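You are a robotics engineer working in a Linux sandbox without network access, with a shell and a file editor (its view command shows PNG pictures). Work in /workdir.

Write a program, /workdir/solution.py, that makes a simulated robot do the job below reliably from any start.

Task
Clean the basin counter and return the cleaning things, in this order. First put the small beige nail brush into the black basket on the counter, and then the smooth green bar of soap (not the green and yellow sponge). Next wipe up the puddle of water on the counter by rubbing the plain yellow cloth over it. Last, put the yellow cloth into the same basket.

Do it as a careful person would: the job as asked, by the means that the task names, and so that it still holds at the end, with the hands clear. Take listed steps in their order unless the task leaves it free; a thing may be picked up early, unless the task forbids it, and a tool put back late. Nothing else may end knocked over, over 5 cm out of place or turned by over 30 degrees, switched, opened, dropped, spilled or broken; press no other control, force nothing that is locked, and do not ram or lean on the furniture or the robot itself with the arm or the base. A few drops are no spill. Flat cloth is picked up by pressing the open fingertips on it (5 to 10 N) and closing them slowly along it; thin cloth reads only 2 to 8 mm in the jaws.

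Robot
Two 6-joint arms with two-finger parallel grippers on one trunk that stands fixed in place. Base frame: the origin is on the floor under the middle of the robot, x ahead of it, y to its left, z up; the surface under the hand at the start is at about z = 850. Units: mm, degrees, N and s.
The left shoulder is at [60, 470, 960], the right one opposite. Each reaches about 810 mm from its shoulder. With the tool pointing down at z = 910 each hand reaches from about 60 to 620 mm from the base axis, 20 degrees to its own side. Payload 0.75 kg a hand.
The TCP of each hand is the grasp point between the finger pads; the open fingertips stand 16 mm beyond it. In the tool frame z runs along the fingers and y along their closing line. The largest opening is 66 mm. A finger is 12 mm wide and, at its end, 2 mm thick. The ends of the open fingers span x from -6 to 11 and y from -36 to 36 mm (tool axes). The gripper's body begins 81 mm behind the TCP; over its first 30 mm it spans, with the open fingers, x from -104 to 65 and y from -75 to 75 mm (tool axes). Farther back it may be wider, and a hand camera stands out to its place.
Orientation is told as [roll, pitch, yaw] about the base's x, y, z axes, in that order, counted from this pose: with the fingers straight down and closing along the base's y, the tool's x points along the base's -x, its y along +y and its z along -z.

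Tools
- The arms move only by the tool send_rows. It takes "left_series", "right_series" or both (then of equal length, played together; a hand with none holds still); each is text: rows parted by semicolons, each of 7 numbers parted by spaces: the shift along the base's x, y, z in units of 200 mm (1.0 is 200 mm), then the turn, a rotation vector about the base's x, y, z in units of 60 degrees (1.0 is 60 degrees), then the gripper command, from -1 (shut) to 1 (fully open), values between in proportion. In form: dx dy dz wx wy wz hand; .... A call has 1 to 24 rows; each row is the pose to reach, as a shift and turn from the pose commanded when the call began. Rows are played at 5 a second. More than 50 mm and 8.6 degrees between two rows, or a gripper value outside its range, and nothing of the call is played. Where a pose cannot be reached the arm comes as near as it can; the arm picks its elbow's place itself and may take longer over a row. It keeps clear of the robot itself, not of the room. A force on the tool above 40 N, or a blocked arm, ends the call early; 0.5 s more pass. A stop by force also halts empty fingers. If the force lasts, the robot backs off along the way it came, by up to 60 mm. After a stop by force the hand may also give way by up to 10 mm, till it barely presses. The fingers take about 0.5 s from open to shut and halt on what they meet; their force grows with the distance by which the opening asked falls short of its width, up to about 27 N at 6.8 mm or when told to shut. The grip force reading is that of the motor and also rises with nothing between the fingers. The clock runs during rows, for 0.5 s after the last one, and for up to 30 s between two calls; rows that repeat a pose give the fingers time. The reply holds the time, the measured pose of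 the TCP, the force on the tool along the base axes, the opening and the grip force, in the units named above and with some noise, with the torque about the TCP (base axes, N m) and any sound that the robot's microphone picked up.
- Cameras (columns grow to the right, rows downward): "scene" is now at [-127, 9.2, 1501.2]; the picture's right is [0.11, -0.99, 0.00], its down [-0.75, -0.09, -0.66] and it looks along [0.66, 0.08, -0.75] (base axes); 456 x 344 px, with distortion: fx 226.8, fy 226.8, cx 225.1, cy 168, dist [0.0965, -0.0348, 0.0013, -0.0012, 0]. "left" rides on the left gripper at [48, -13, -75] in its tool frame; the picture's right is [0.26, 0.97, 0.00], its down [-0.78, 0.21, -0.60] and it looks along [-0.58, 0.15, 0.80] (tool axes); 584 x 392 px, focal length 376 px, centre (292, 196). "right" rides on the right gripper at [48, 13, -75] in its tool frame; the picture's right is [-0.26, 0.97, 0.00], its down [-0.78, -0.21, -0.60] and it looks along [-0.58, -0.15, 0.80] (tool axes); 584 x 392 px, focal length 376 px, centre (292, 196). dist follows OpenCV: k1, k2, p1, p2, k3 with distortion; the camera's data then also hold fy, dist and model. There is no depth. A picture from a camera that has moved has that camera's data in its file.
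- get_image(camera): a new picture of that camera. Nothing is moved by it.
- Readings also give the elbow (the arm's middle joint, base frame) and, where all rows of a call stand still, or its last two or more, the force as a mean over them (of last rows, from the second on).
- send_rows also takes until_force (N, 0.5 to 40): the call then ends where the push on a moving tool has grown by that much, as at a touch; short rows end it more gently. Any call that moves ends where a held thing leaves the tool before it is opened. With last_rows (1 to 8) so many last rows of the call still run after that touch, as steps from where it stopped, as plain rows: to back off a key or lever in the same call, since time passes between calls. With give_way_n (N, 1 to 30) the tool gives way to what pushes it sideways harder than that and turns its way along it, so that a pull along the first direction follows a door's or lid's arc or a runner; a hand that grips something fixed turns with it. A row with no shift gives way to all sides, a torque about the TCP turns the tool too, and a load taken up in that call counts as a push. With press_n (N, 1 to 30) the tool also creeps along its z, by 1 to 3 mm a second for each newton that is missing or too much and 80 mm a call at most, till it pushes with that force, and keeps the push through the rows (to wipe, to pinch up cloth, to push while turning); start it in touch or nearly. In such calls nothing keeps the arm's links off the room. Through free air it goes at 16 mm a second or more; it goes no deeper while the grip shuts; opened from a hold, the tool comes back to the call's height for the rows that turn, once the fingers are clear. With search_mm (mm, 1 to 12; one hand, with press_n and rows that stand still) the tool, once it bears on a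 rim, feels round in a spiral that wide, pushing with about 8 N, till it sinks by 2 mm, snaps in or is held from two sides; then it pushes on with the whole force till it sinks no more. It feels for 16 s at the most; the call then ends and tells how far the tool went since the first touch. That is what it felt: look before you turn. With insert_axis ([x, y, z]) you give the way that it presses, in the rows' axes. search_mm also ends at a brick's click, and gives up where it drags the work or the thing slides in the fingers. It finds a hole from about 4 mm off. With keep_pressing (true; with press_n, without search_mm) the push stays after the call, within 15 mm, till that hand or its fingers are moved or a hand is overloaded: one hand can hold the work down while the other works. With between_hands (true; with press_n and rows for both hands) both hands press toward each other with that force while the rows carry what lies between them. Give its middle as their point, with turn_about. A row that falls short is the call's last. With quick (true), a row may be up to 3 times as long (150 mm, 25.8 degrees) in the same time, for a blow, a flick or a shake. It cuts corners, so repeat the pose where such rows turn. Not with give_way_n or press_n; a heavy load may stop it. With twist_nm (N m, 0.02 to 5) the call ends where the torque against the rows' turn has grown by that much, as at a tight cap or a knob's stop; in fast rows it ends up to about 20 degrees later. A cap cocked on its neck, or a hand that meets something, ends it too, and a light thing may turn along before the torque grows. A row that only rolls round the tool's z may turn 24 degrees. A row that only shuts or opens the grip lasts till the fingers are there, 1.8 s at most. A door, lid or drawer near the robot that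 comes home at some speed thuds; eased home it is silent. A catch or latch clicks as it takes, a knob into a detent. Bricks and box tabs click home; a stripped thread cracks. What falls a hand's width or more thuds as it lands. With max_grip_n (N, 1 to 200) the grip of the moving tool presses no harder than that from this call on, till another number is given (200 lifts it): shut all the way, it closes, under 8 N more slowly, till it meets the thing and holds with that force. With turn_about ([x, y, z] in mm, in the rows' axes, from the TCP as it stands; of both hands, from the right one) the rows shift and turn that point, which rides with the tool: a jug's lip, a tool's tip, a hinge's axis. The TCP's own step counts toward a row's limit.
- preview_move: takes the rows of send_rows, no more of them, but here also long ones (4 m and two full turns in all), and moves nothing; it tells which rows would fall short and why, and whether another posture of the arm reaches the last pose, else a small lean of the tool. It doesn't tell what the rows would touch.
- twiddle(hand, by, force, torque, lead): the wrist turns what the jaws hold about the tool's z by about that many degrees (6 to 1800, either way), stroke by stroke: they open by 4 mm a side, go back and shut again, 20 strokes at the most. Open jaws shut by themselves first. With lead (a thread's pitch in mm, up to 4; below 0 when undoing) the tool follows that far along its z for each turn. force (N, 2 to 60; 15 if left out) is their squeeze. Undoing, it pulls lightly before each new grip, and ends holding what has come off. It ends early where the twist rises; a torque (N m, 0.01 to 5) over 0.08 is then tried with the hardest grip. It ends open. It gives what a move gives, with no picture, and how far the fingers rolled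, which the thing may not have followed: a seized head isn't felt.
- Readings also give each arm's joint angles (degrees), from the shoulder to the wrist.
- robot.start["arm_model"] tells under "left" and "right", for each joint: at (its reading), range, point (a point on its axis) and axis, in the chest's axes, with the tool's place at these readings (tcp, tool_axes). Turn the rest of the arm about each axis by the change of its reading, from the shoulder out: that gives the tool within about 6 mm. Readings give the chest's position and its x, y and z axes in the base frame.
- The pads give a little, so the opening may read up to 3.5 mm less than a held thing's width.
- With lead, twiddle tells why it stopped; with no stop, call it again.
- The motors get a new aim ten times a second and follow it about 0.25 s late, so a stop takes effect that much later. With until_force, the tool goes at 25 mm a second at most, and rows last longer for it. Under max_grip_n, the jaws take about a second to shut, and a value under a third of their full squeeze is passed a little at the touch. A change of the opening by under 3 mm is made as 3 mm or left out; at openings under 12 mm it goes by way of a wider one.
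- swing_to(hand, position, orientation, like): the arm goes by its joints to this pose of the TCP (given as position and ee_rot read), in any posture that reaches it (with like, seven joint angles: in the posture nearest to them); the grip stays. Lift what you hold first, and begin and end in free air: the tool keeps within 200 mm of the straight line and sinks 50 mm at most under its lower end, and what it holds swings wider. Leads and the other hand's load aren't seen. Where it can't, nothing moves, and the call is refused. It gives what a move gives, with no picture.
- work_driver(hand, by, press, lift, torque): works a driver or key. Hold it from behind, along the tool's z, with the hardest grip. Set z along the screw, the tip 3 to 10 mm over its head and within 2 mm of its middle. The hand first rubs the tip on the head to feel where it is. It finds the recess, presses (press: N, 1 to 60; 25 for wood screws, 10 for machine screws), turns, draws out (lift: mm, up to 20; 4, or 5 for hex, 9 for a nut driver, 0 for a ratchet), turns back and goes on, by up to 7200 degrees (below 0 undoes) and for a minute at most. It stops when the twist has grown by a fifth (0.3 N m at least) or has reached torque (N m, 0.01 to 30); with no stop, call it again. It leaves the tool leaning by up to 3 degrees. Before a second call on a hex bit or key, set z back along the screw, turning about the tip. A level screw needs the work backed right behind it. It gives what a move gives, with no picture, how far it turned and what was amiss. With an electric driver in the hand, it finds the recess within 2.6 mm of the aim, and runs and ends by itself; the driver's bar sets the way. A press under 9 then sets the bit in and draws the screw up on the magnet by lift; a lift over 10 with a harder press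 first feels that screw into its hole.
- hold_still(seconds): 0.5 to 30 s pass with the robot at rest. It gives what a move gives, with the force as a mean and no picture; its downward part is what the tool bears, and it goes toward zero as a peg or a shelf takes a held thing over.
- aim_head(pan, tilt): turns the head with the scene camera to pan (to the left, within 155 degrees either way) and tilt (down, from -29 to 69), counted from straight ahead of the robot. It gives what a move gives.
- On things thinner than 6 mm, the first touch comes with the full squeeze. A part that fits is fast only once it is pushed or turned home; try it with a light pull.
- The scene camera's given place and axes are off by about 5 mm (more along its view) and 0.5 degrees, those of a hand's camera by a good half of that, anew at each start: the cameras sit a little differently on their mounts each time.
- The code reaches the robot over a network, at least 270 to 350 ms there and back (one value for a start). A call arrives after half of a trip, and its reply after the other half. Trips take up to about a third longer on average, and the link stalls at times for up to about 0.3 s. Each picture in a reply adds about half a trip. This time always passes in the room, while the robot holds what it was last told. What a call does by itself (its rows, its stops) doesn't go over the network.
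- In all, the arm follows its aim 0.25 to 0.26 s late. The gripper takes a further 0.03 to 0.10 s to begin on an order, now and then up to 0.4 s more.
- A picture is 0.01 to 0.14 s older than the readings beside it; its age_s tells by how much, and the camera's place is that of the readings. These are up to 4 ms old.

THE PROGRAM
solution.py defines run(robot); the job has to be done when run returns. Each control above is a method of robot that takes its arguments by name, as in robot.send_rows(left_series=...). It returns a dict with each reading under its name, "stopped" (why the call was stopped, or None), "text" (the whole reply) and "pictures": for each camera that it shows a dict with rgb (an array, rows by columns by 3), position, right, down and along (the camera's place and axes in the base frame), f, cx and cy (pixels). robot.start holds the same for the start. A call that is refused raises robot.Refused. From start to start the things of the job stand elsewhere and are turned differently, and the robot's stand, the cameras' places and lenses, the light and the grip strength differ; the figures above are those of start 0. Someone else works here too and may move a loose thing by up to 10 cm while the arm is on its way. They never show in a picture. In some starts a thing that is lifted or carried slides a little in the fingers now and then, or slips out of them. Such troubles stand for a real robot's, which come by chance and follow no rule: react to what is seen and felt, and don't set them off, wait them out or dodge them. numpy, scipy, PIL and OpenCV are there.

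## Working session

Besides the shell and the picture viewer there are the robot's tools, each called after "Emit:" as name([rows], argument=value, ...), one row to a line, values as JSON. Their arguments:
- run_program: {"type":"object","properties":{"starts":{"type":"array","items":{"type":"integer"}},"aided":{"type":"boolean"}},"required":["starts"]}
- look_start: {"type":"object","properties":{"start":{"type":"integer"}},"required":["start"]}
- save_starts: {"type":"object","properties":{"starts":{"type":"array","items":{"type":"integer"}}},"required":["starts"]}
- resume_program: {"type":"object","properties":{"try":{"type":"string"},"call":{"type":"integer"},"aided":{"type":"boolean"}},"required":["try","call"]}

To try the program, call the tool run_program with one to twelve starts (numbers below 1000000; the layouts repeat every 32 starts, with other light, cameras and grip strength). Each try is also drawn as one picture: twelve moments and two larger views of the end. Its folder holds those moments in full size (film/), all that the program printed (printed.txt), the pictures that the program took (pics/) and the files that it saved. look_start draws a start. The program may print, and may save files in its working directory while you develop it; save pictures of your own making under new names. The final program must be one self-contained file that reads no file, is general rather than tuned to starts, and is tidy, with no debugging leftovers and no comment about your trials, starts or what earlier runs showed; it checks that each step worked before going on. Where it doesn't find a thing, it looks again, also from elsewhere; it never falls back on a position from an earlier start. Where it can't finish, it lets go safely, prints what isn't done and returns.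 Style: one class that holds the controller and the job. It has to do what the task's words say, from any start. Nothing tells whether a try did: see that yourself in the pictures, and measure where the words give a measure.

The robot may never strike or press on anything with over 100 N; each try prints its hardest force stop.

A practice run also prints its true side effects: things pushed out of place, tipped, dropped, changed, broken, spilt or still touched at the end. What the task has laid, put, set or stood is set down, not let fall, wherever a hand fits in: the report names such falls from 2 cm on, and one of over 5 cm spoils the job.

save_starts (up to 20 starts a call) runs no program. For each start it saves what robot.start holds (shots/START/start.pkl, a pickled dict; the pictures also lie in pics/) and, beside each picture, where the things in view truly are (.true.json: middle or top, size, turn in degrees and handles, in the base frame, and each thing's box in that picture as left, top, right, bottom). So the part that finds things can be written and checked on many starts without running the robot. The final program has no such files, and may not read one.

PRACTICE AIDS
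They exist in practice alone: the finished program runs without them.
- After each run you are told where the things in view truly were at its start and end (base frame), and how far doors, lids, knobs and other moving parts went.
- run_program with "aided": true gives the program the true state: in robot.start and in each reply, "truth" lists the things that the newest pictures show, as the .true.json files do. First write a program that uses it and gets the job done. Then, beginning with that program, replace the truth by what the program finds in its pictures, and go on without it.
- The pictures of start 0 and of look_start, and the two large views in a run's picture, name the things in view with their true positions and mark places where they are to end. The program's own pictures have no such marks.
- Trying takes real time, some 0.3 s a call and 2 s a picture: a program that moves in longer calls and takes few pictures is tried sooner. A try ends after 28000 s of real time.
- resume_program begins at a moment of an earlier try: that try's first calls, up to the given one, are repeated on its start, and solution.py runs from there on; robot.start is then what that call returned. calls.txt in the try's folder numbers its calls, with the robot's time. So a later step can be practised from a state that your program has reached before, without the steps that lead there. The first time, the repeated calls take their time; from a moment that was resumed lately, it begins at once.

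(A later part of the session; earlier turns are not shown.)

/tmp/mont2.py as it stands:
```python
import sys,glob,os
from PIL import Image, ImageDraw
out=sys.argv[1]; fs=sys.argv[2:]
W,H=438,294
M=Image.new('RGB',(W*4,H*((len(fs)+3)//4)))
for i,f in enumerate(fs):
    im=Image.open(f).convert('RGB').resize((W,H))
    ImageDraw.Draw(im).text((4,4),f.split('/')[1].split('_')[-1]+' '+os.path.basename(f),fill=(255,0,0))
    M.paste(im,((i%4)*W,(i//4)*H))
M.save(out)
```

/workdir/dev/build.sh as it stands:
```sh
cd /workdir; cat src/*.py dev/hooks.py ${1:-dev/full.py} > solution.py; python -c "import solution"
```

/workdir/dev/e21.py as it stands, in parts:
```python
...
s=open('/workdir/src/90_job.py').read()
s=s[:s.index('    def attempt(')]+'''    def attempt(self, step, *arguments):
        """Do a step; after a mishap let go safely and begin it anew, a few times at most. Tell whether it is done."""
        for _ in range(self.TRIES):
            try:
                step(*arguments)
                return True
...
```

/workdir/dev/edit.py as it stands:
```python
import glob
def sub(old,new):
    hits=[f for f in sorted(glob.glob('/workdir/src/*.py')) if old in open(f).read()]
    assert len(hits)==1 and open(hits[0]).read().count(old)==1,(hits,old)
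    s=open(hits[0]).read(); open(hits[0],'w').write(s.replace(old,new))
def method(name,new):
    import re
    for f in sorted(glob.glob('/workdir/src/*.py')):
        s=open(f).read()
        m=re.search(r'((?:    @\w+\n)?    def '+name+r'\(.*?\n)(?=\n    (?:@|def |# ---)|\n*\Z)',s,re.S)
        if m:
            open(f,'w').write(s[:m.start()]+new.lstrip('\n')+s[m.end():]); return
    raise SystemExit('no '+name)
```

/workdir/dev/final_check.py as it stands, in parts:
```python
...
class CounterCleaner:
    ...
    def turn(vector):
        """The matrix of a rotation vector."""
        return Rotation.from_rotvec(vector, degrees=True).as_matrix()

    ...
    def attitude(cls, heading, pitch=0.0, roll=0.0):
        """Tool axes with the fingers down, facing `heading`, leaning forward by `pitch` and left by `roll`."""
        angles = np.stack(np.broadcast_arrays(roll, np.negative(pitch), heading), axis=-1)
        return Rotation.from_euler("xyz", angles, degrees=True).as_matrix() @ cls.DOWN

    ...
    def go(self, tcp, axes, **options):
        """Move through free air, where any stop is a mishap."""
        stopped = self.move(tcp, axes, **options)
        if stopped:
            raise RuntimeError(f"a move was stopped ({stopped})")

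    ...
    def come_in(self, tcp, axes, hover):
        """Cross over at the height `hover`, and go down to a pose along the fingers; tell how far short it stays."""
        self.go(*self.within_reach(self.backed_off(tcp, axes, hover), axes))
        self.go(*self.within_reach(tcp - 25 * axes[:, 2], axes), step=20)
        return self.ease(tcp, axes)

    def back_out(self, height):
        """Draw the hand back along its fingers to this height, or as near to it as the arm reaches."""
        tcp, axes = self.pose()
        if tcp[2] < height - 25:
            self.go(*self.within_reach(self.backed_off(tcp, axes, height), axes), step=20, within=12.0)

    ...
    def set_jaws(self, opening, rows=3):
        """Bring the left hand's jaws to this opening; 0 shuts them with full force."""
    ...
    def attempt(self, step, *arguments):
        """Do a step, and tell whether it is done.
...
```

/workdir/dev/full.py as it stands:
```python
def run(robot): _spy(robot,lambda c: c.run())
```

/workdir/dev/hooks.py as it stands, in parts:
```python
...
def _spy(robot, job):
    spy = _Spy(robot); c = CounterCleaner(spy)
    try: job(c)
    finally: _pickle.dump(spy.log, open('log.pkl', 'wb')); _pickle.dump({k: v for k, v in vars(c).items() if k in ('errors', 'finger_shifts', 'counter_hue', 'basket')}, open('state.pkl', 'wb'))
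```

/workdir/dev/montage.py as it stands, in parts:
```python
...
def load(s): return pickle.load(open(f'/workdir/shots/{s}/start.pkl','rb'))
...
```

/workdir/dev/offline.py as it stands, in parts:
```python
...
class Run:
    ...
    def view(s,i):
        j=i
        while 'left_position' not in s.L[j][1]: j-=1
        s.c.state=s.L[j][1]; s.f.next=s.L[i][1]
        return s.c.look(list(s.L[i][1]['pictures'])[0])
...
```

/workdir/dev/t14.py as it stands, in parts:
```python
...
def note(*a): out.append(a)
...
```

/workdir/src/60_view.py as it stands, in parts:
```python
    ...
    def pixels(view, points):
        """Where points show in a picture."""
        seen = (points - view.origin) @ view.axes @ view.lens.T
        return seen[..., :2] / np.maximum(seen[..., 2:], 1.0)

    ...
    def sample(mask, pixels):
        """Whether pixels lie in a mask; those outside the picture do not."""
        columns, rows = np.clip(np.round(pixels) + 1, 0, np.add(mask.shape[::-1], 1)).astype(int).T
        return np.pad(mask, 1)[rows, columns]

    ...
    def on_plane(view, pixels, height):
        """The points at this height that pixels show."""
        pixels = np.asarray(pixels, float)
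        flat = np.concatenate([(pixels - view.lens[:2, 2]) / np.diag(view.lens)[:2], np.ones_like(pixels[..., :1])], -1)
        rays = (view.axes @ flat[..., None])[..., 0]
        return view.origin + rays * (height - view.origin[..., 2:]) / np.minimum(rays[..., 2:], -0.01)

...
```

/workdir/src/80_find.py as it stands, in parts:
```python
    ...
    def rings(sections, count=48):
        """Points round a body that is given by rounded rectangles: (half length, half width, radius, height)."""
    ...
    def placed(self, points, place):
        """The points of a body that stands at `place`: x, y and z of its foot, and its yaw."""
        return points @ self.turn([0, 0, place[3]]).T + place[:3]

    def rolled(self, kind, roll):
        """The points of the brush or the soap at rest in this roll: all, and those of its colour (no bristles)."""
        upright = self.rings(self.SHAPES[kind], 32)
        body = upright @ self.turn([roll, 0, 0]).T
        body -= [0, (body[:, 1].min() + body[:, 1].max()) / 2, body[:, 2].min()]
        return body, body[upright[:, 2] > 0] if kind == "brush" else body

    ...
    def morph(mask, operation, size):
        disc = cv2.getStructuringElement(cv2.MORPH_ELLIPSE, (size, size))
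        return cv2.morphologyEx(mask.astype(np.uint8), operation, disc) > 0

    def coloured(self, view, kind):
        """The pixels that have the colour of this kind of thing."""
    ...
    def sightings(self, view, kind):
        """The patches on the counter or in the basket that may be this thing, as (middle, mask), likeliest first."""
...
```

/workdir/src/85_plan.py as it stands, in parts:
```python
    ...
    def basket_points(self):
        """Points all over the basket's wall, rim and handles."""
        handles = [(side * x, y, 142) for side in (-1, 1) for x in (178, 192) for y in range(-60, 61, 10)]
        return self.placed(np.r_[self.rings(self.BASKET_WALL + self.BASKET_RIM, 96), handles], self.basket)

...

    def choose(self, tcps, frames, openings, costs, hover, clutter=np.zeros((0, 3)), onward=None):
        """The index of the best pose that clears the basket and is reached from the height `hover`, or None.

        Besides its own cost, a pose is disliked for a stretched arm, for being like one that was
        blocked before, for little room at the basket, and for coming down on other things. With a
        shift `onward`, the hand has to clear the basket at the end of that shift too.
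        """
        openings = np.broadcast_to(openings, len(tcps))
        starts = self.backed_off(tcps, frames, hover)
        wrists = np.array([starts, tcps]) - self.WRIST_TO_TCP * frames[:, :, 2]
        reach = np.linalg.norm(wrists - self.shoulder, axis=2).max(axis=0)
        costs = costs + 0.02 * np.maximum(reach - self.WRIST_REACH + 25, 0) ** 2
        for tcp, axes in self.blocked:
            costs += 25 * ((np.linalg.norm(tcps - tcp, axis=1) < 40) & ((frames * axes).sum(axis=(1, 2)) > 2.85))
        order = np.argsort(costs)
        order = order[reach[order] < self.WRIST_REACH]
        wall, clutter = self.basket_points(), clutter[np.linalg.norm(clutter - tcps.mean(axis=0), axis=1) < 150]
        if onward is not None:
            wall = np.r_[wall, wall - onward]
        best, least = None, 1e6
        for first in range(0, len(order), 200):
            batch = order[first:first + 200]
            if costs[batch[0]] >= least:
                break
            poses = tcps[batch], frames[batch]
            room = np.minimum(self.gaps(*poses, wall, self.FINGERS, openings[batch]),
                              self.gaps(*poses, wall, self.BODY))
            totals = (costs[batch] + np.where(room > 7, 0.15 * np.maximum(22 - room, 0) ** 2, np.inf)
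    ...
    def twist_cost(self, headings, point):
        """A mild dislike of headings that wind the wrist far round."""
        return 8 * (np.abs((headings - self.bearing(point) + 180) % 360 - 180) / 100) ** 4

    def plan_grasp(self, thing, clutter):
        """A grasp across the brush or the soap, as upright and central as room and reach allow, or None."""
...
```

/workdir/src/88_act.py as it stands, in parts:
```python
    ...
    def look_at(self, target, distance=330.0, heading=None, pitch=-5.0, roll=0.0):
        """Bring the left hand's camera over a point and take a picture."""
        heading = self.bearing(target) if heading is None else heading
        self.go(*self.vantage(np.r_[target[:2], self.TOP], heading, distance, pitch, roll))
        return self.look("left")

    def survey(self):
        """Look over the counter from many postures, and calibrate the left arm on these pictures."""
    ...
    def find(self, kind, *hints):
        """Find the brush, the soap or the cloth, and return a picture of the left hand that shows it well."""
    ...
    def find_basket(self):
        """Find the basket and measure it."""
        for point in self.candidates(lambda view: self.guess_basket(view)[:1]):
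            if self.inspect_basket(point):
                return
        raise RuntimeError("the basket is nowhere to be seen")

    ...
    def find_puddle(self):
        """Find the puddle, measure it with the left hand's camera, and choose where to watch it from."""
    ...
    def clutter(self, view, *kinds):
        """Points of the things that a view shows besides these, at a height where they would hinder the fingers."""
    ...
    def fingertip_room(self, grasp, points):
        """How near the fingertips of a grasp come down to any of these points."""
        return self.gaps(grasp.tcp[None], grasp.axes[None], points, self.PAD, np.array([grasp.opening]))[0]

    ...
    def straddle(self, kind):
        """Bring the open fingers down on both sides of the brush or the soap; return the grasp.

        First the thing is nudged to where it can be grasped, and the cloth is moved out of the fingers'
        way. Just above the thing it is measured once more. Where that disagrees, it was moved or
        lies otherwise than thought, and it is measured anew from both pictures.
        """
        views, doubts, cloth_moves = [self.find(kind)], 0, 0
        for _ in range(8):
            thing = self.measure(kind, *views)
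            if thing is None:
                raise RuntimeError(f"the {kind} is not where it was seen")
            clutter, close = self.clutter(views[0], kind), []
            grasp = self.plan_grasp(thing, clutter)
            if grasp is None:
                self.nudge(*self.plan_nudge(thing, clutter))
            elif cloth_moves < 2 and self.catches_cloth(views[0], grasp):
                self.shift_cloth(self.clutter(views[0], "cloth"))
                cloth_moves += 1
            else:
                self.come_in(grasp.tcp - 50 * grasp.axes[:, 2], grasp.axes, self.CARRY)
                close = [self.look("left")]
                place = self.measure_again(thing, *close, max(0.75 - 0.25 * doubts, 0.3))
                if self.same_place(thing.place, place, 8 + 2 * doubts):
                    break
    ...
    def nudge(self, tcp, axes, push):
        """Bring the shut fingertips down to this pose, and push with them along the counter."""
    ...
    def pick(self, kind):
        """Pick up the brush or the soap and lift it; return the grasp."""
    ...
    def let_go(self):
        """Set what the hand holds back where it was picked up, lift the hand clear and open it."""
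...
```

```bash
cd /workdir/dev; cat > e43.py <<'E'
from edit import *
method('plan_nudge','''
    def plan_nudge(self, view, thing, obstacle, distance):
        """A pose of the shut fingertips behind a thing, and a push that takes it along an obstacle's points.

        Of the two ways along the thing, the one with more bare counter ahead is tried first.
        """
        place, length = thing.place, self.rolled(thing.kind, thing.roll)[0][:, 0].max()
        along, across = self.turn([0, 0, place[3]]).T[:2]
        nearest = obstacle[np.linalg.norm(obstacle - place[:3], axis=1).argmin()]
        across = across * np.sign(across @ (nearest - place[:3]))
        headings, pitch, roll, aside = np.transpose(list(product(
            range(-180, 180, 15), range(-40, 41, 5), range(-40, 41, 5), (0, 6, 12))))
        frames = self.attitude(headings, pitch, roll)

        def openness(way):
            ahead = place[:3] - 15 * across + np.outer(length + np.linspace(15, distance + 15, 20), way)
            return self.sample(view.counter, self.pixels(view, ahead)).mean() + 0.25 * way @ [1, -0.4, 0]
        for forward in sorted((along, -along), key=openness, reverse=True):
            self.note("nudge way", forward.round(2), round(openness(forward), 2), round(openness(-forward), 2))
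            tcps = place[:3] - (length + 18) * forward + np.outer(aside, across) + [0, 0, 8] - 16 * frames[:, :, 2]
            costs = (0.01 * (pitch ** 2 + roll ** 2) - 3 * aside + self.twist_cost(headings, place)
                     + 400 * np.maximum(-frames[:, :, 2] @ forward, 0))
            i = self.choose(tcps, frames, 0.0, costs, self.CARRY, self.clutter(view, thing.kind), distance * forward)
            if i is not None:
                return tcps[i], frames[i], distance * forward
        raise RuntimeError(f"the hand cannot get at the {thing.kind}")
''')
sub('''        First the thing is nudged to where it can be grasped, and the cloth is moved out of the fingers'
        way. Just above the thing it is measured once more. Where that disagrees, it was moved or
        lies otherwise than thought, and it is measured anew from both pictures.
        """
        views, doubts, cloth_moves = [self.find(kind)], 0, 0
        for _ in range(8):
''','''        First the thing is nudged clear of the basket and of its neighbours, and the cloth is moved out of
        the fingers' way. Just above the thing it is measured once more. Where that disagrees, it was
        moved or lies otherwise than thought, and it is measured anew from both pictures.
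        """
        views, doubts, nudges, cloth_moves = [self.find(kind)], 0, 0, 0
        for _ in range(10):
''')
sub('''            clutter, close = self.clutter(views[0], kind), []
            grasp = self.plan_grasp(thing, clutter)
            if grasp is None:
                self.nudge(*self.plan_nudge(thing, clutter))
''','''            neighbours, close = self.clutter(views[0], kind, "cloth"), []
            grasp = self.plan_grasp(thing, self.clutter(views[0], kind))
            self.note("neighbour room", grasp and self.fingertip_room(grasp, neighbours))
            if grasp is None:
                wall = self.placed(self.rings(self.BASKET_WALL[:1], 200), self.basket)
                self.nudge(*self.plan_nudge(views[0], thing, wall, 80))
            elif nudges < 3 and self.fingertip_room(grasp, neighbours) < 3:
                self.nudge(*self.plan_nudge(views[0], thing, neighbours, 55))
                nudges += 1
''')
E
python e43.py; python - <<'E'
import pickle
st=pickle.load(open('/workdir/runs/034_start129/state.pkl','rb'))
L=pickle.load(open('/workdir/runs/034_start129/log.pkl','rb'))
open('/workdir/dev/r129.py','w').write(f'''
def run(robot):
    def job(c):
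        c.errors=np.array({st['errors'].tolist()}); c.finger_shifts=np.array({st['finger_shifts'].tolist()})
        c.counter_hue={{k:np.array(v) for k,v in { {k:v.tolist() for k,v in st['counter_hue'].items()} }.items()}}
        c.wet=np.array([[380.,200,850]]); c.find_basket()
        print(c.attempt(c.put_away,"soap"))
        c.look_at((560,380))
    _spy(robot,job)
''')
E
cd ..; sh dev/build.sh dev/r129.py; sed -n 80,84p runs/034_start129/calls.txt
```

```text
80 151.7 s send_rows
81 155.5 s send_rows
82 157.9 s send_rows
83 158.4 s get_image
84 162.8 s send_rows
```

Emit:
resume_program(try="034_start129", call=82)

```text
start 129: the program ran to its end; ended at 269 s after 53 calls; force stops 0; side effects: soap tipped; picture: runs/035_start129/film.png
truly, at the start (base frame, mm): nail brush middle [335.0, 462.0, 867.0], turned 151.0 degrees; cleaning basket top [418.0, 663.0, 854.0], turned 177.0 degrees; bar of soap middle [584.0, 293.0, 865.0], turned -134.0 degrees; yellow duster middle [367.0, 318.0, 865.0], its own corners [[311.0, 311.0, 851.0], [378.0, 320.0, 851.0], [495.0, 297.0, 852.0], [342.0, 418.0, 852.0]], 42% lying open; cleaning basket middle [418.0, 663.0, 923.0], turned 177.0 degrees; sponge middle [530.0, 420.0, 866.0]
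truly, at the end (base frame, mm): nail brush middle [344.0, 654.0, 871.0], turned 179.0 degrees; bar of soap middle [436.0, 619.0, 869.0], turned -93.0 degrees; yellow duster middle [365.0, 318.0, 865.0], its own corners [[311.0, 311.0, 851.0], [378.0, 319.0, 851.0], [492.0, 296.0, 851.0], [343.0, 418.0, 852.0]], 42% lying open; cleaning basket middle [418.0, 663.0, 923.0], turned 177.0 degrees; sponge middle [544.0, 432.0, 866.0]; checked cloth middle [551.0, 643.0, 871.0], its own corners [[476.0, 550.0, 867.0], [501.0, 755.0, 855.0], [536.0, 735.0, 859.0], [500.0, 540.0, 904.0]], 44% lying open; red bath mug middle [814.0, 399.0, 908.0], turned 150.0 degrees; glass spray middle [820.0, 580.0, 985.0], turned -70.0 degrees
truly, parts that move: top left drawer slides from 0 (shut) to 420 (open) mm: 0 at the start, 0 to 0 on the way, 0 at the end; fan switch turns from 8 (shut) to -8 (open) degrees: 8 at the start, 8 to 8 on the way, 8 at the end; mirror light switch turns from 8 (shut) to -8 (open) degrees: -8 at the start, -8 to -8 on the way, -8 at the end; room light switch turns from 8 (shut) to -8 (open) degrees: -8 at the start, -8 to -8 on the way, -8 at the end; basin tap turns from 0 (shut) to 90 (open) degrees: 0 at the start, 0 to 0 on the way, 0 at the end
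True
```

```bash
cd /workdir; grep -E '# [0-9]+ (measure|neigh|nudge|chosen|MISH)' runs/035_start129/moves.txt | cut -c1-170; python3 /tmp/mont2.py /tmp/m5.png $(ls runs/035_start129/pics/*_left.png | tail -7 | sed -n '1p;3p;4p;7p'); ls runs/035_start129/pics/*_left.png | xargs -n1 basename | tr '\n' ' '
```

```text
   # 9 measure soap ([531.1, 346.1, 850.0, -6.1], 0) 0.94 265 0
   # 9 chosen ([531.1, 346.1, 866.0], [0.0, 0.0, -6.0], 'room', [93.0], 'open', 66, 'reach', 518, 'cost', 18)
   # 9 neighbour room 0.0
   # 9 nudge way [ 0.99 -0.11 -0.  ] 1.26 -0.26
   # 9 chosen ([470.9, 369.5, 873.2], [-15.0, -10.0, -30.0], 'room', [25.0], 'open', 0, 'reach', 493, 'cost', -32)
   # 25 measure soap ([560.8, 328.6, 850.0, -14.8], 0) 1.0 242 0
   # 25 chosen ([560.8, 328.6, 866.0], [0.0, 0.0, -15.0], 'room', [105.0], 'open', 66, 'reach', 549, 'cost', 0)
   # 25 neighbour room 14.761146545410156
   # 29 measure again [560.6 328.7 850.  -14.2] 1.0 477
   # 36 chosen ([452.1, 615.7, 876.0], [0.0, 10.0, 86.0], 'room', [23.0], 'open', 66, 'reach', 533, 'cost', 15)
109_left.png 113_left.png 115_left.png 131_left.png 134_left.png 139_left.png 163_left.png 166_left.png 
```

View /tmp/m5.png

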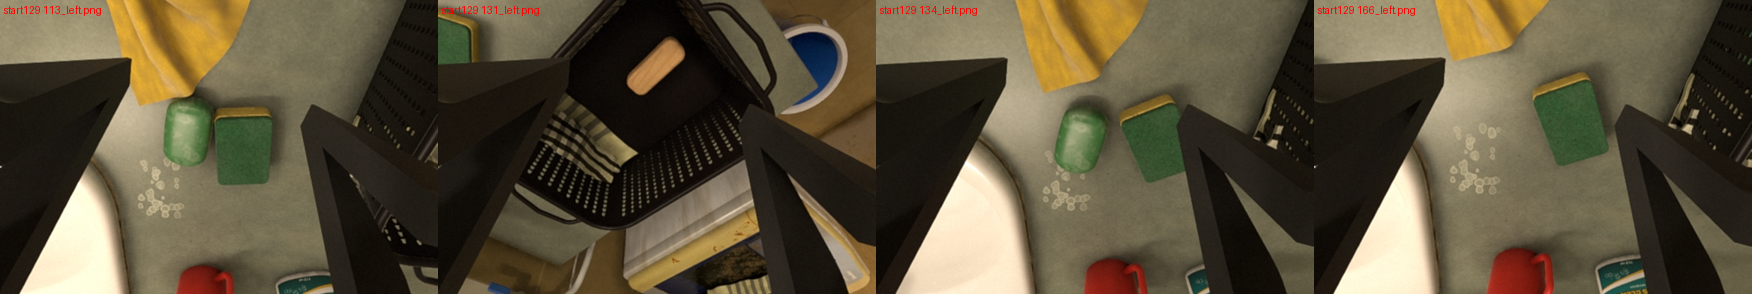

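```bash
cd /workdir/dev; cat > e44.py <<'E'
from edit import *
sub('''    def choose(self, tcps, frames, openings, costs, hover, clutter=np.zeros((0, 3)), onward=None):''',
    '''    def choose(self, tcps, frames, openings, costs, hover, clutter=np.zeros((0, 3)), wall=None):''')
sub('''        blocked before, for little room at the basket, and for coming down on other things. With a
        shift `onward`, the hand has to clear the basket at the end of that shift too.
''','''        blocked before, for little room at the basket, and for coming down on other things. The points
        of `wall`, if given, have to be cleared in the basket's stead.
''')
sub('''        wall, clutter = self.basket_points(), clutter[np.linalg.norm(clutter - tcps.mean(axis=0), axis=1) < 150]
        if onward is not None:
            wall = np.r_[wall, wall - onward]
''','''        wall = self.basket_points() if wall is None else wall
        clutter = clutter[np.linalg.norm(clutter - tcps.mean(axis=0), axis=1) < 150]
''')
sub('''        """A pose of the shut fingertips behind a thing, and a push that takes it along an obstacle's points.
''','''        """A pose of the shut fingertips behind a thing and a push that takes it along an obstacle, or None.
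''')
sub('''        frames = self.attitude(headings, pitch, roll)

        def openness(way):''','''        frames = self.attitude(headings, pitch, roll)
        clutter, solid = self.clutter(view, thing.kind), np.r_[self.basket_points(), obstacle + [0, 0, 14]]

        def openness(way):''')
sub('''            i = self.choose(tcps, frames, 0.0, costs, self.CARRY, self.clutter(view, thing.kind), distance * forward)
            if i is not None:
                return tcps[i], frames[i], distance * forward
        raise RuntimeError(f"the hand cannot get at the {thing.kind}")
''','''            push = distance * forward
            i = self.choose(tcps, frames, 0.0, costs, self.CARRY, clutter, np.r_[solid, solid - push / 2, solid - push])
            if i is not None:
                return tcps[i], frames[i], push
        return None
''')
sub('''            neighbours, close = self.clutter(views[0], kind, "cloth"), []
''','''            neighbours, close, push = self.clutter(views[0], kind, "cloth"), [], None
''')
sub('''                wall = self.placed(self.rings(self.BASKET_WALL[:1], 200), self.basket)
                self.nudge(*self.plan_nudge(views[0], thing, wall, 80))
            elif nudges < 3 and self.fingertip_room(grasp, neighbours) < 3:
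                self.nudge(*self.plan_nudge(views[0], thing, neighbours, 55))
                nudges += 1
''','''                wall = self.placed(self.rings(self.BASKET_WALL[:1], 200), self.basket)
                push = self.plan_nudge(views[0], thing, wall, 80)
            elif nudges < 3 and self.fingertip_room(grasp, neighbours) < 3:
                push = self.plan_nudge(views[0], thing, neighbours, 55)
            if push:
                self.nudge(*push)
                nudges += 1
            elif grasp is None:
                raise RuntimeError(f"the hand cannot get at the {kind}")
''')
E
python e44.py; cat > sponge.py <<'E'
def run(robot):
    def job(c):
        rng=np.random.default_rng(int(abs(robot.start['left_position'][0]*10)))
        c.survey(); c.find_puddle(); c.find_basket()
        def sponge():
            v=c.look_at((c.wet.mean(0)[0]+190,c.wet.mean(0)[1]+200),heading=0)
            m=c.morph(c.coloured(v,'soap')&~c.morph(c.sightings(v,'soap')[0][1],cv2.MORPH_DILATE,9) if c.sightings(v,'soap') else c.coloured(v,'soap'),cv2.MORPH_OPEN,15)
            n,lab,st,ce=cv2.connectedComponentsWithStats(m.astype(np.uint8)); k=1+st[1:,4].argmax()
            (x,y),(a,b),t=cv2.minAreaRect(c.on_plane(v,np.argwhere(lab==k)[:,::-1],882)[:,:2].astype(np.float32))
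            t=(t+(90 if b>a else 0)+90)%180-90; print('sponge',round(x),round(y),round(t),round(max(a,b)),round(min(a,b)))
            return np.array([x,y,850.]),t
        p,t=sponge()
        for rep in range(2):
            g=c.pick('soap'); d=rng.uniform(-12,12)
            at=p+c.turn([0,0,t])@[rng.uniform(-20,25),-(30+28+rng.uniform(0,5)+.3*abs(d)),0]+[0,0,56]
            c.come_in(at,c.attitude(t+d),c.CARRY); c.set_jaws(66); c.back_out(c.CARRY)
            sponge()
            if rep==0: print(c.attempt(c.pick,'soap')); c.go(g.tcp+[0,0,100],g.axes); c.picked_at=g.tcp+[0,0,2],g.axes; c.let_go()
            else: print(c.attempt(c.put_away,'soap'))
            p,t=sponge()
    _spy(robot,job)
E
cd ..; sh dev/build.sh dev/sponge.py; cat dev/drop3.py | cut -c1-220
```

```text
_bo=CounterCleaner.back_out
_pick=CounterCleaner.pick
def _pick2(self,kind):
    self._kind=kind
    return _pick(self,kind)
def _back(self,height):
    done=self.__dict__.setdefault('_done',set()); kind=getattr(self,'_kind',None)
    import sys
    if kind and kind not in done and sys._getframe(1).f_code.co_name=='pick':
        done.add(kind)
        rng=np.random.default_rng(int(abs(self.robot.start['left_position'][0])*1000)+len(done)+SEED)
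        tcp,axes=self.pose(); h=rng.uniform(950,1050)
        self.go(*self.within_reach(self.backed_off(tcp,axes,h)+np.r_[rng.uniform(-25,25,2),0],self.turn([rng.uniform(-15,15),rng.uniform(-15,15),0])@axes))
        self.note('TEST DROP',kind,h)
        self.set_jaws(self.OPENING,rows=1); self.set_jaws(0)
    return _bo(self,height)
CounterCleaner.back_out=_back; CounterCleaner.pick=_pick2
SEED=0
def job(c):
    c.run()
def run(robot): _spy(robot,job)
```

Emit:
run_program(starts=[129,131,127,112], aided=true)

```text
start 129: the program ran to its end; ended at 550 s after 257 calls; force stops 0; side effects: dirty cloth was laid on the spill, not wiped over it; picture: runs/036_start129/film.png
truly, at the start (base frame, mm): nail brush middle [335.0, 462.0, 867.0], turned 151.0 degrees; cleaning basket top [418.0, 663.0, 854.0], turned 177.0 degrees; bar of soap middle [584.0, 293.0, 865.0], turned -134.0 degrees; yellow duster middle [367.0, 318.0, 865.0], its own corners [[311.0, 311.0, 851.0], [378.0, 320.0, 851.0], [495.0, 297.0, 852.0], [342.0, 418.0, 852.0]], 42% lying open; cleaning basket middle [418.0, 663.0, 923.0], turned 177.0 degrees; sponge middle [530.0, 420.0, 866.0]
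truly, at the end (base frame, mm): nail brush middle [335.0, 462.0, 867.0], turned 151.0 degrees; bar of soap middle [366.0, 662.0, 869.0], turned -93.0 degrees; yellow duster middle [367.0, 318.0, 865.0], its own corners [[311.0, 311.0, 851.0], [378.0, 320.0, 851.0], [494.0, 291.0, 852.0], [342.0, 418.0, 852.0]], 42% lying open; cleaning basket middle [415.0, 663.0, 923.0], turned 177.0 degrees; sponge middle [530.0, 424.0, 866.0]; checked cloth middle [549.0, 642.0, 871.0], its own corners [[473.0, 549.0, 867.0], [499.0, 755.0, 855.0], [534.0, 734.0, 859.0], [497.0, 540.0, 904.0]], 44% lying open
truly, parts that move: fan switch turns from 8 (shut) to -8 (open) degrees: 8 at the start, 8 to 8 on the way, 8 at the end; mirror light switch turns from 8 (shut) to -8 (open) degrees: -8 at the start, -8 to -8 on the way, -8 at the end; room light switch turns from 8 (shut) to -8 (open) degrees: -8 at the start, -8 to -8 on the way, -8 at the end; basin tap turns from 0 (shut) to 90 (open) degrees: 0 at the start, 0 to 0 on the way, 0 at the end; top left drawer slides from 0 (shut) to 420 (open) mm: 0 at the start, 0 to 0 on the way, 0 at the end
sponge 544 410 11 96 65
sponge 545 411 10 95 65
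True
sponge 543 412 9 95 65
sponge 544 412 8 95 65
Mishap: a move was stopped (stopped in row 13 (left hand): the held thing left the tool; the commanded pose is now the measured one).
True
sponge 544 413 9 95 65

start 131: the program ran to its end; ended at 455 s after 220 calls; force stops 0; side effects: dirty cloth was laid on the spill, not wiped over it; picture: runs/036_start131/film.png
truly, at the start (base frame, mm): nail brush middle [277.0, 393.0, 867.0], turned 67.0 degrees; bar of soap middle [620.0, 258.0, 865.0], turned 105.0 degrees; yellow duster middle [417.0, 268.0, 865.0], its own corners [[361.0, 261.0, 851.0], [428.0, 270.0, 851.0], [545.0, 247.0, 852.0], [392.0, 368.0, 852.0]], 42% lying open; cleaning basket middle [498.0, 652.0, 923.0], turned 169.0 degrees; sponge middle [580.0, 370.0, 866.0]
truly, at the end (base frame, mm): nail brush middle [277.0, 393.0, 867.0], turned 67.0 degrees; bar of soap middle [453.0, 683.0, 869.0], turned -101.0 degrees; yellow duster middle [417.0, 268.0, 865.0], its own corners [[361.0, 261.0, 851.0], [428.0, 270.0, 851.0], [544.0, 241.0, 852.0], [395.0, 370.0, 852.0]], 43% lying open; cleaning basket middle [498.0, 652.0, 923.0], turned 169.0 degrees; sponge middle [572.0, 383.0, 866.0]; checked cloth middle [627.0, 613.0, 871.0], its own corners [[539.0, 532.0, 867.0], [593.0, 732.0, 855.0], [624.0, 706.0, 858.0], [562.0, 518.0, 905.0]], 44% lying open; red bath mug middle [864.0, 349.0, 908.0], turned 150.0 degrees
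truly, parts that move: fan switch turns from 8 (shut) to -8 (open) degrees: 8 at the start, 8 to 8 on the way, 8 at the end; mirror light switch turns from 8 (shut) to -8 (open) degrees: -8 at the start, -8 to -8 on the way, -8 at the end; room light switch turns from 8 (shut) to -8 (open) degrees: -8 at the start, -8 to -8 on the way, -8 at the end; top left drawer slides from 0 (shut) to 420 (open) mm: 0 at the start, 0 to 0 on the way, 0 at the end
sponge 580 377 12 95 65
sponge 579 380 7 95 65
Mishap: a move was stopped (stopped in row 8 (left hand): the held thing left the tool; the commanded pose is now the measured one).
True
sponge 572 387 10 95 65
sponge 572 389 9 95 65
True
sponge 572 389 8 96 65

start 127: the program ran to its end; ended at 418 s after 195 calls; force stops 0; side effects: dirty cloth was laid on the spill, not wiped over it; picture: runs/036_start127/film.png
truly, at the start (base frame, mm): nail brush middle [236.0, 422.0, 867.0], turned 76.0 degrees; bar of soap middle [552.0, 261.0, 865.0], turned 56.0 degrees; yellow duster middle [367.0, 268.0, 865.0], its own corners [[311.0, 261.0, 851.0], [378.0, 270.0, 851.0], [495.0, 247.0, 852.0], [342.0, 368.0, 852.0]], 42% lying open; cleaning basket middle [449.0, 683.0, 923.0], turned -24.0 degrees; sponge middle [530.0, 370.0, 866.0]
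truly, at the end (base frame, mm): nail brush middle [236.0, 422.0, 867.0], turned 76.0 degrees; cleaning basket top [446.0, 681.0, 854.0], turned -25.0 degrees; bar of soap middle [486.0, 655.0, 869.0], turned 69.0 degrees; yellow duster middle [367.0, 268.0, 865.0], its own corners [[311.0, 261.0, 851.0], [378.0, 270.0, 851.0], [495.0, 247.0, 852.0], [342.0, 368.0, 852.0]], 42% lying open; cleaning basket middle [446.0, 681.0, 923.0], turned -25.0 degrees; sponge middle [526.0, 378.0, 866.0]
truly, parts that move: fan switch turns from 8 (shut) to -8 (open) degrees: 8 at the start, 8 to 8 on the way, 8 at the end; mirror light switch turns from 8 (shut) to -8 (open) degrees: -8 at the start, -8 to -8 on the way, -8 at the end; room light switch turns from 8 (shut) to -8 (open) degrees: -8 at the start, -8 to -8 on the way, -8 at the end; top left drawer slides from 0 (shut) to 420 (open) mm: 0 at the start, 0 to 0 on the way, 0 at the end; washer water valve turns from 0 (shut) to 90 (open) degrees: -0 at the start, -0 to -0 on the way, -0 at the end
sponge 533 368 12 96 65
sponge 533 368 12 96 65
True
sponge 530 370 14 96 65
sponge 530 370 14 95 65
True
sponge 529 376 24 96 66

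start 112: the program crashed; ended at 92 s after 50 calls; force stops 0; side effects: soap was dropped, not set down; bar of soap was let fall 6 cm into its place; picture: runs/036_start112/film.png
truly, at the start (base frame, mm): nail brush middle [420.0, 554.0, 867.0], turned -104.0 degrees; bar of soap middle [672.0, 289.0, 865.0], turned -172.0 degrees; yellow duster middle [417.0, 318.0, 865.0], its own corners [[361.0, 311.0, 851.0], [428.0, 320.0, 851.0], [545.0, 297.0, 852.0], [392.0, 418.0, 852.0]], 42% lying open; cleaning basket middle [490.0, 763.0, 923.0], turned -176.0 degrees; sponge middle [580.0, 420.0, 866.0]
truly, at the end (base frame, mm): nail brush middle [420.0, 554.0, 867.0], turned -104.0 degrees; bar of soap middle [618.0, 273.0, 865.0], turned -162.0 degrees; yellow duster middle [417.0, 318.0, 865.0], its own corners [[361.0, 311.0, 851.0], [428.0, 320.0, 851.0], [545.0, 297.0, 852.0], [392.0, 418.0, 852.0]], 42% lying open; cleaning basket middle [490.0, 763.0, 923.0], turned -176.0 degrees; sponge middle [580.0, 420.0, 866.0]; red bath mug middle [864.0, 399.0, 908.0], turned 150.0 degrees; glass spray middle [870.0, 580.0, 985.0], turned -70.0 degrees; fan switch middle [985.0, 358.0, 1106.0], turned to 8.0 degrees (shut 8.0, open -8.0); mirror light switch middle [985.0, 400.0, 1106.0], turned to -8.0 degrees (shut 8.0, open -8.0); room light switch middle [985.0, 443.0, 1106.0], turned to -8.0 degrees (shut 8.0, open -8.0); basin tap middle [932.0, -20.0, 989.0], turned to 0.0 degrees (shut 0.0, open 90.0)
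truly, parts that move: fan switch turns from 8 (shut) to -8 (open) degrees: 8 at the start, 8 to 8 on the way, 8 at the end; mirror light switch turns from 8 (shut) to -8 (open) degrees: -8 at the start, -8 to -8 on the way, -8 at the end; room light switch turns from 8 (shut) to -8 (open) degrees: -8 at the start, -8 to -8 on the way, -8 at the end; basin tap turns from 0 (shut) to 90 (open) degrees: 0 at the start, 0 to 0 on the way, 0 at the end; top left drawer slides from 0 (shut) to 420 (open) mm: 0 at the start, 0 to 0 on the way, 0 at the end
sponge 581 443 14 95 64
Traceback (most recent call last):
  File "solution.py", line 1351, in run
    _spy(robot,job)
    ~~~~^^^^^^^^^^^
  File "solution.py", line 1329, in _spy
    try: job(c)
         ~~~^^^
  File "solution.py", line 1344, in job
    g=c.pick('soap'); d=rng.uniform(-12,12)
  File "solution.py", line 1121, in pick
    self.back_out(self.CARRY)
    ~~~~~~~~~~~~~^^^^^^^^^^^^
  File "solution.py", line 253, in back_out
    self.go(*self.within_reach(self.backed_off(tcp, axes, height), axes), step=20, within=12.0)
    ~~~~~~~^^^^^^^^^^^^^^^^^^^^^^^^^^^^^^^^^^^^^^^^^^^^^^^^^^^^^^^^^^^^^^^^^^^^^^^^^^^^^^^^^^^^
  File "solution.py", line 223, in go
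    raise RuntimeError(f"a move was stopped ({stopped})")
RuntimeError: a move was stopped (stopped in row 10 (left hand): the held thing left the tool; the commanded pose is now the measured one)
```

```bash
cd /workdir/dev; cat > t46.py <<'E'
import glob,re,numpy as np
rows=[]
for d in sorted(glob.glob('/workdir/runs/0[23][0-9]_*/moves.txt')):
    if int(d.split('/')[-2][:3])<22: continue
    L=open(d).read().split('\n')
    for i,l in enumerate(L):
        m=re.match(r'\d+ (press_and_shut|set_jaws)<pick l \S+ \[(.*?)\] \[(.*?)\] F .* w (\S+) (\S+) q3',l)
        if not m or float(m[5])<8 or float(m[4])<5: continue
        nxt=[x for x in L[i+1:i+12] if not x.startswith('   #')][:6]
        if any('TEST DROP' in x for x in L[i+1:i+4]): continue
        ws=[re.search(r' w (\S+) ',x)[1] for x in nxt if ' w ' in x][:4]
        slip=next((k for k,x in enumerate(nxt) if 'held thing left' in x),None)
        rows.append((d.split('/')[-2],float(m[4]),float(m[5]),m[3],slip,ws,m[1]))
soap=[r for r in rows if r[1]>45]; brush=[r for r in rows if r[1]<=45]
for name,R in (('soap',soap),('brush',brush)):
    ok=[r for r in R if r[4] is None]; print(name,len(R),'slips',len(R)-len(ok),'width ok',np.percentile([r[1] for r in ok],[0,10,50,90,100]),'force',np.percentile([r[2] for r in ok],[0,10,50,90,100]))
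    print('  change while lifted',np.percentile([float(r[5][0])-r[1] for r in ok],[0,5,50,100]).round(1))
    for r in R:
        if r[4] is not None: print('  ',r)
E
python t46.py
```

```text
soap 81 slips 11 width ok [51.8 52.3 53.1 53.6 57.8] force [19.6  24.61 30.55 31.9  33.2 ]
  change while lifted [-2.5 -0.3  0.   0.3]
   ('024_start46', 53.6, 31.4, '-2.3, -16.4, 49.2', 0, ['0.0', '0.0', '0.0', '65.9'], 'press_and_shut')
   ('024_start49', 53.0, 30.4, '5.4, -11.6, -101.3', 0, ['0.0', '0.0', '66.0', '66.0'], 'press_and_shut')
   ('024_start56', 52.7, 31.4, '-7.4, -24.2, 44.7', 0, ['0.0', '0.0', '66.0', '66.0'], 'press_and_shut')
   ('024_start57', 53.9, 29.9, '3.1, -18.4, -81.0', 0, ['0.0', '0.0', '0.0', '66.0'], 'press_and_shut')
   ('024_start57', 53.3, 29.4, '-0.9, -8.7, -77.3', 0, ['0.0', '66.0', '66.0', '66.0'], 'press_and_shut')
   ('026_start59', 53.6, 24.0, '0.5, -10.0, -68.2', 0, ['0.0', '0.0', '0.0', '65.4'], 'press_and_shut')
   ('029_start50', 52.8, 29.4, '14.0, -40.4, 17.9', 1, ['52.4', '0.0', '65.7', '65.7'], 'press_and_shut')
   ('034_start129', 53.0, 24.9, '4.7, -11.5, 44.4', 0, ['0.0', '66.0', '66.0', '66.0'], 'press_and_shut')
   ('036_start112', 52.7, 31.0, '-6.0, -17.2, 12.0', 0, ['0.0'], 'press_and_shut')
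   ('036_start129', 53.0, 25.8, '4.0, -7.5, 7.3', 0, ['0.0', '66.0', '66.0', '66.0'], 'press_and_shut')
   ('036_start131', 52.8, 32.6, '-1.6, -10.9, -7.0', 0, ['0.0', '0.0', '66.0', '66.0'], 'press_and_shut')
brush 57 slips 3 width ok [32.1  32.8  33.5  35.31 43.2 ] force [18.6  23.57 32.   33.   33.5 ]
  change while lifted [-5.4 -0.6  0.   0. ]
   ('022_start40', 33.9, 20.7, '11.6, -27.9, -27.9', 0, ['0.0', '0.0', '66.1', '66.1'], 'press_and_shut')
   ('024_start48', 34.5, 32.5, '0.6, -25.7, 81.5', 0, ['0.0', '0.0', '66.0', '66.0'], 'set_jaws')
   ('024_start50', 34.9, 32.8, '3.8, 20.8, -36.7', 0, ['0.0', '65.9', '65.9', '65.9'], 'set_jaws')
```

```bash
cd /workdir; for r in 022_start40 024_start46 026_start59; do echo "== $r"; sed -n '/^def _spy/,$p' runs/$r/solution.py | tail -n +5 | cut -c1-160 | head -12; done; grep -h -B1 -A0 "held thing left" runs/024_start46/moves.txt runs/026_start59/moves.txt | grep -v '#' | cut -c1-150 | head
```

```text
== 022_start40
_sib=CounterCleaner.set_in_basket
def _slip(self):
    self.set_jaws(self.OPENING,rows=1); self.set_jaws(0); raise RuntimeError('test drop')
def _dropper(self,kind,grasp):
    done=self.__dict__.setdefault('_done',set())
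    if kind not in done and kind in KINDS:
        done.add(kind)
        rng=np.random.default_rng(int(abs(self.robot.start['left_position'][0])*1000)+len(done))
        f=rng.choice(FRACS)
        tcp,axes=self.plan_placing(kind,grasp); hover=self.hover_height(kind); self.rise(hover)
        goal=self.backed_off(tcp,axes,hover); now,ax=self.pose()
        self.note('TEST DROP',kind,f); print('test drop',kind,f)
== 024_start46
def run(robot): _spy(robot,lambda c: c.run())
== 026_start59
_bo=CounterCleaner.back_out
_pick=CounterCleaner.pick
def _pick2(self,kind):
    self._kind=kind
    return _pick(self,kind)
def _back(self,height):
    done=self.__dict__.setdefault('_done',set()); kind=getattr(self,'_kind',None)
    import sys
    if kind and kind not in done and sys._getframe(1).f_code.co_name=='pick':
        done.add(kind)
        rng=np.random.default_rng(int(abs(self.robot.start['left_position'][0])*1000)+len(done)+SEED)
        tcp,axes=self.pose(); h=rng.uniform(950,1050)
79 press_and_shut<pick l 156.1 [597.3, 242.1, 870.5] [-2.3, -16.4, 49.2] F [-9.9, 3.3, 8.5] w 53.6 31.4 q3 50.6 {'press_n': 3}  
80 go<back_out l 159.5 [559.3, 221.8, 996.9] [-2.0, -16.5, 49.9] F [6.6, -4.5, 3.1] w 0.0 25.9 q3 40.3  stopped in row 10 (left hand): the held thing 
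--
137 press_and_shut<pick l 276.0 [608.2, 267.7, 863.7] [0.5, -10.0, -68.2] F [-15.3, 7.6, 6.9] w 53.6 24.0 q3 51.3 {'press_n': 3}  
138 go<back_out l 279.9 [586.8, 306.0, 1015.9] [-2.0, -8.2, -66.4] F [-4.3, 1.2, -2.0] w 0.0 19.4 q3 32.1  stopped in row 13 (left hand): the held thi
```

```bash
cd /workdir; sed -n '/^def _spy/,$p' runs/028_start*/solution.py 2>/dev/null | tail -n +5 | cut -c1-200 | head -22; ls -d runs/02[5-9]* | tr '\n' ' '; grep -l "nudge" runs/02[5-9]*/moves.txt runs/030*/moves.txt | tr '\n' ' '
```

```text
_pg=CounterCleaner.plan_grasp
def _forced(self,thing,clutter):
    done=self.__dict__.setdefault('_done',set())
    if thing.kind not in done:
        done.add(thing.kind); return None
    return _pg(self,thing,clutter)
CounterCleaner.plan_grasp=_forced
def job(c):
    c.attempt(c.survey); c.attempt(c.find_puddle); c.attempt(c.find_basket); print(c.attempt(c.put_away,'brush'), c.attempt(c.put_away,'soap'))
def run(robot): _spy(robot,job)
"""Clean the basin counter: brush and soap into the basket, wipe up the puddle, cloth into the basket.

The left arm does the work. Its readings are some degrees off, so it first calibrates itself on the
grain of the counter. The head camera finds things roughly, the left hand's camera measures them from
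close by, and the right hand's camera checks the wiping. Units: mm, degrees, N.
"""
from contextlib import suppress
from itertools import chain, combinations, product
from types import SimpleNamespace

import cv2
import numpy as np
runs/025_start50 runs/025_start55 runs/025_start56 runs/026_start50 runs/026_start56 runs/026_start58 runs/026_start59 runs/026_start60 runs/026_start61 runs/027_start55 runs/027_start56 runs/027_start61 runs/027_start62 runs/028_start63 runs/028_start65 runs/029_start50 runs/029_start55 runs/029_start50/moves.txt runs/029_start55/moves.txt runs/030_start55/moves.txt runs/030_start58/moves.txt 
```

```bash
cd /workdir; cat > dev/wall.py <<'E'
def run(robot):
    def job(c):
        rng=np.random.default_rng(int(abs(robot.start['left_position'][0]*10)))
        c.survey(); c.find_puddle(); c.find_basket()
        def stage(kind):
            R=c.turn([0,0,c.basket[3]])
            sides=[(s*R[:,k],(135,101)[k]) for k in (0,1) for s in (1,-1)]
            n,half=min(sides,key=lambda s:s[0][1]); t=np.cross(n,[0,0,1]); t*=np.sign(t[0])
            w={'brush':19,'soap':28}[kind]; along=rng.uniform(-50,20)
            foot=c.basket[:3]+n*(half+4+w)+t*along
            g=c.pick(kind); yaw=np.degrees(np.arctan2(t[1],t[0]))
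            c.come_in(foot+n*85+[0,0,22],c.attitude(yaw),c.CARRY); c.set_jaws(66); c.back_out(c.CARRY)
            h,p,r=np.transpose(list(product(range(-180,180,15),range(-45,46,5),range(-45,46,5))))
            fr=c.attitude(h,p,r); end=foot+n*(w+5+rng.uniform(2,8))+[0,0,8]-16*fr[:,:,2]
            i=c.choose(end,fr,0.0,.01*(p**2+r**2)+c.twist_cost(h,foot)+30*np.abs(fr[:,:,1]@t),c.CARRY)
            c.nudge(end[i]+n*95,fr[i],-n*95); c.note('STAGED',kind,foot.round())
        for kind in ('brush','soap'):
            print('staged',kind,c.attempt(stage,kind),'done',c.attempt(c.put_away,kind))
    _spy(robot,job)
E
sh dev/build.sh dev/wall.py
```

```text
(no output)
```

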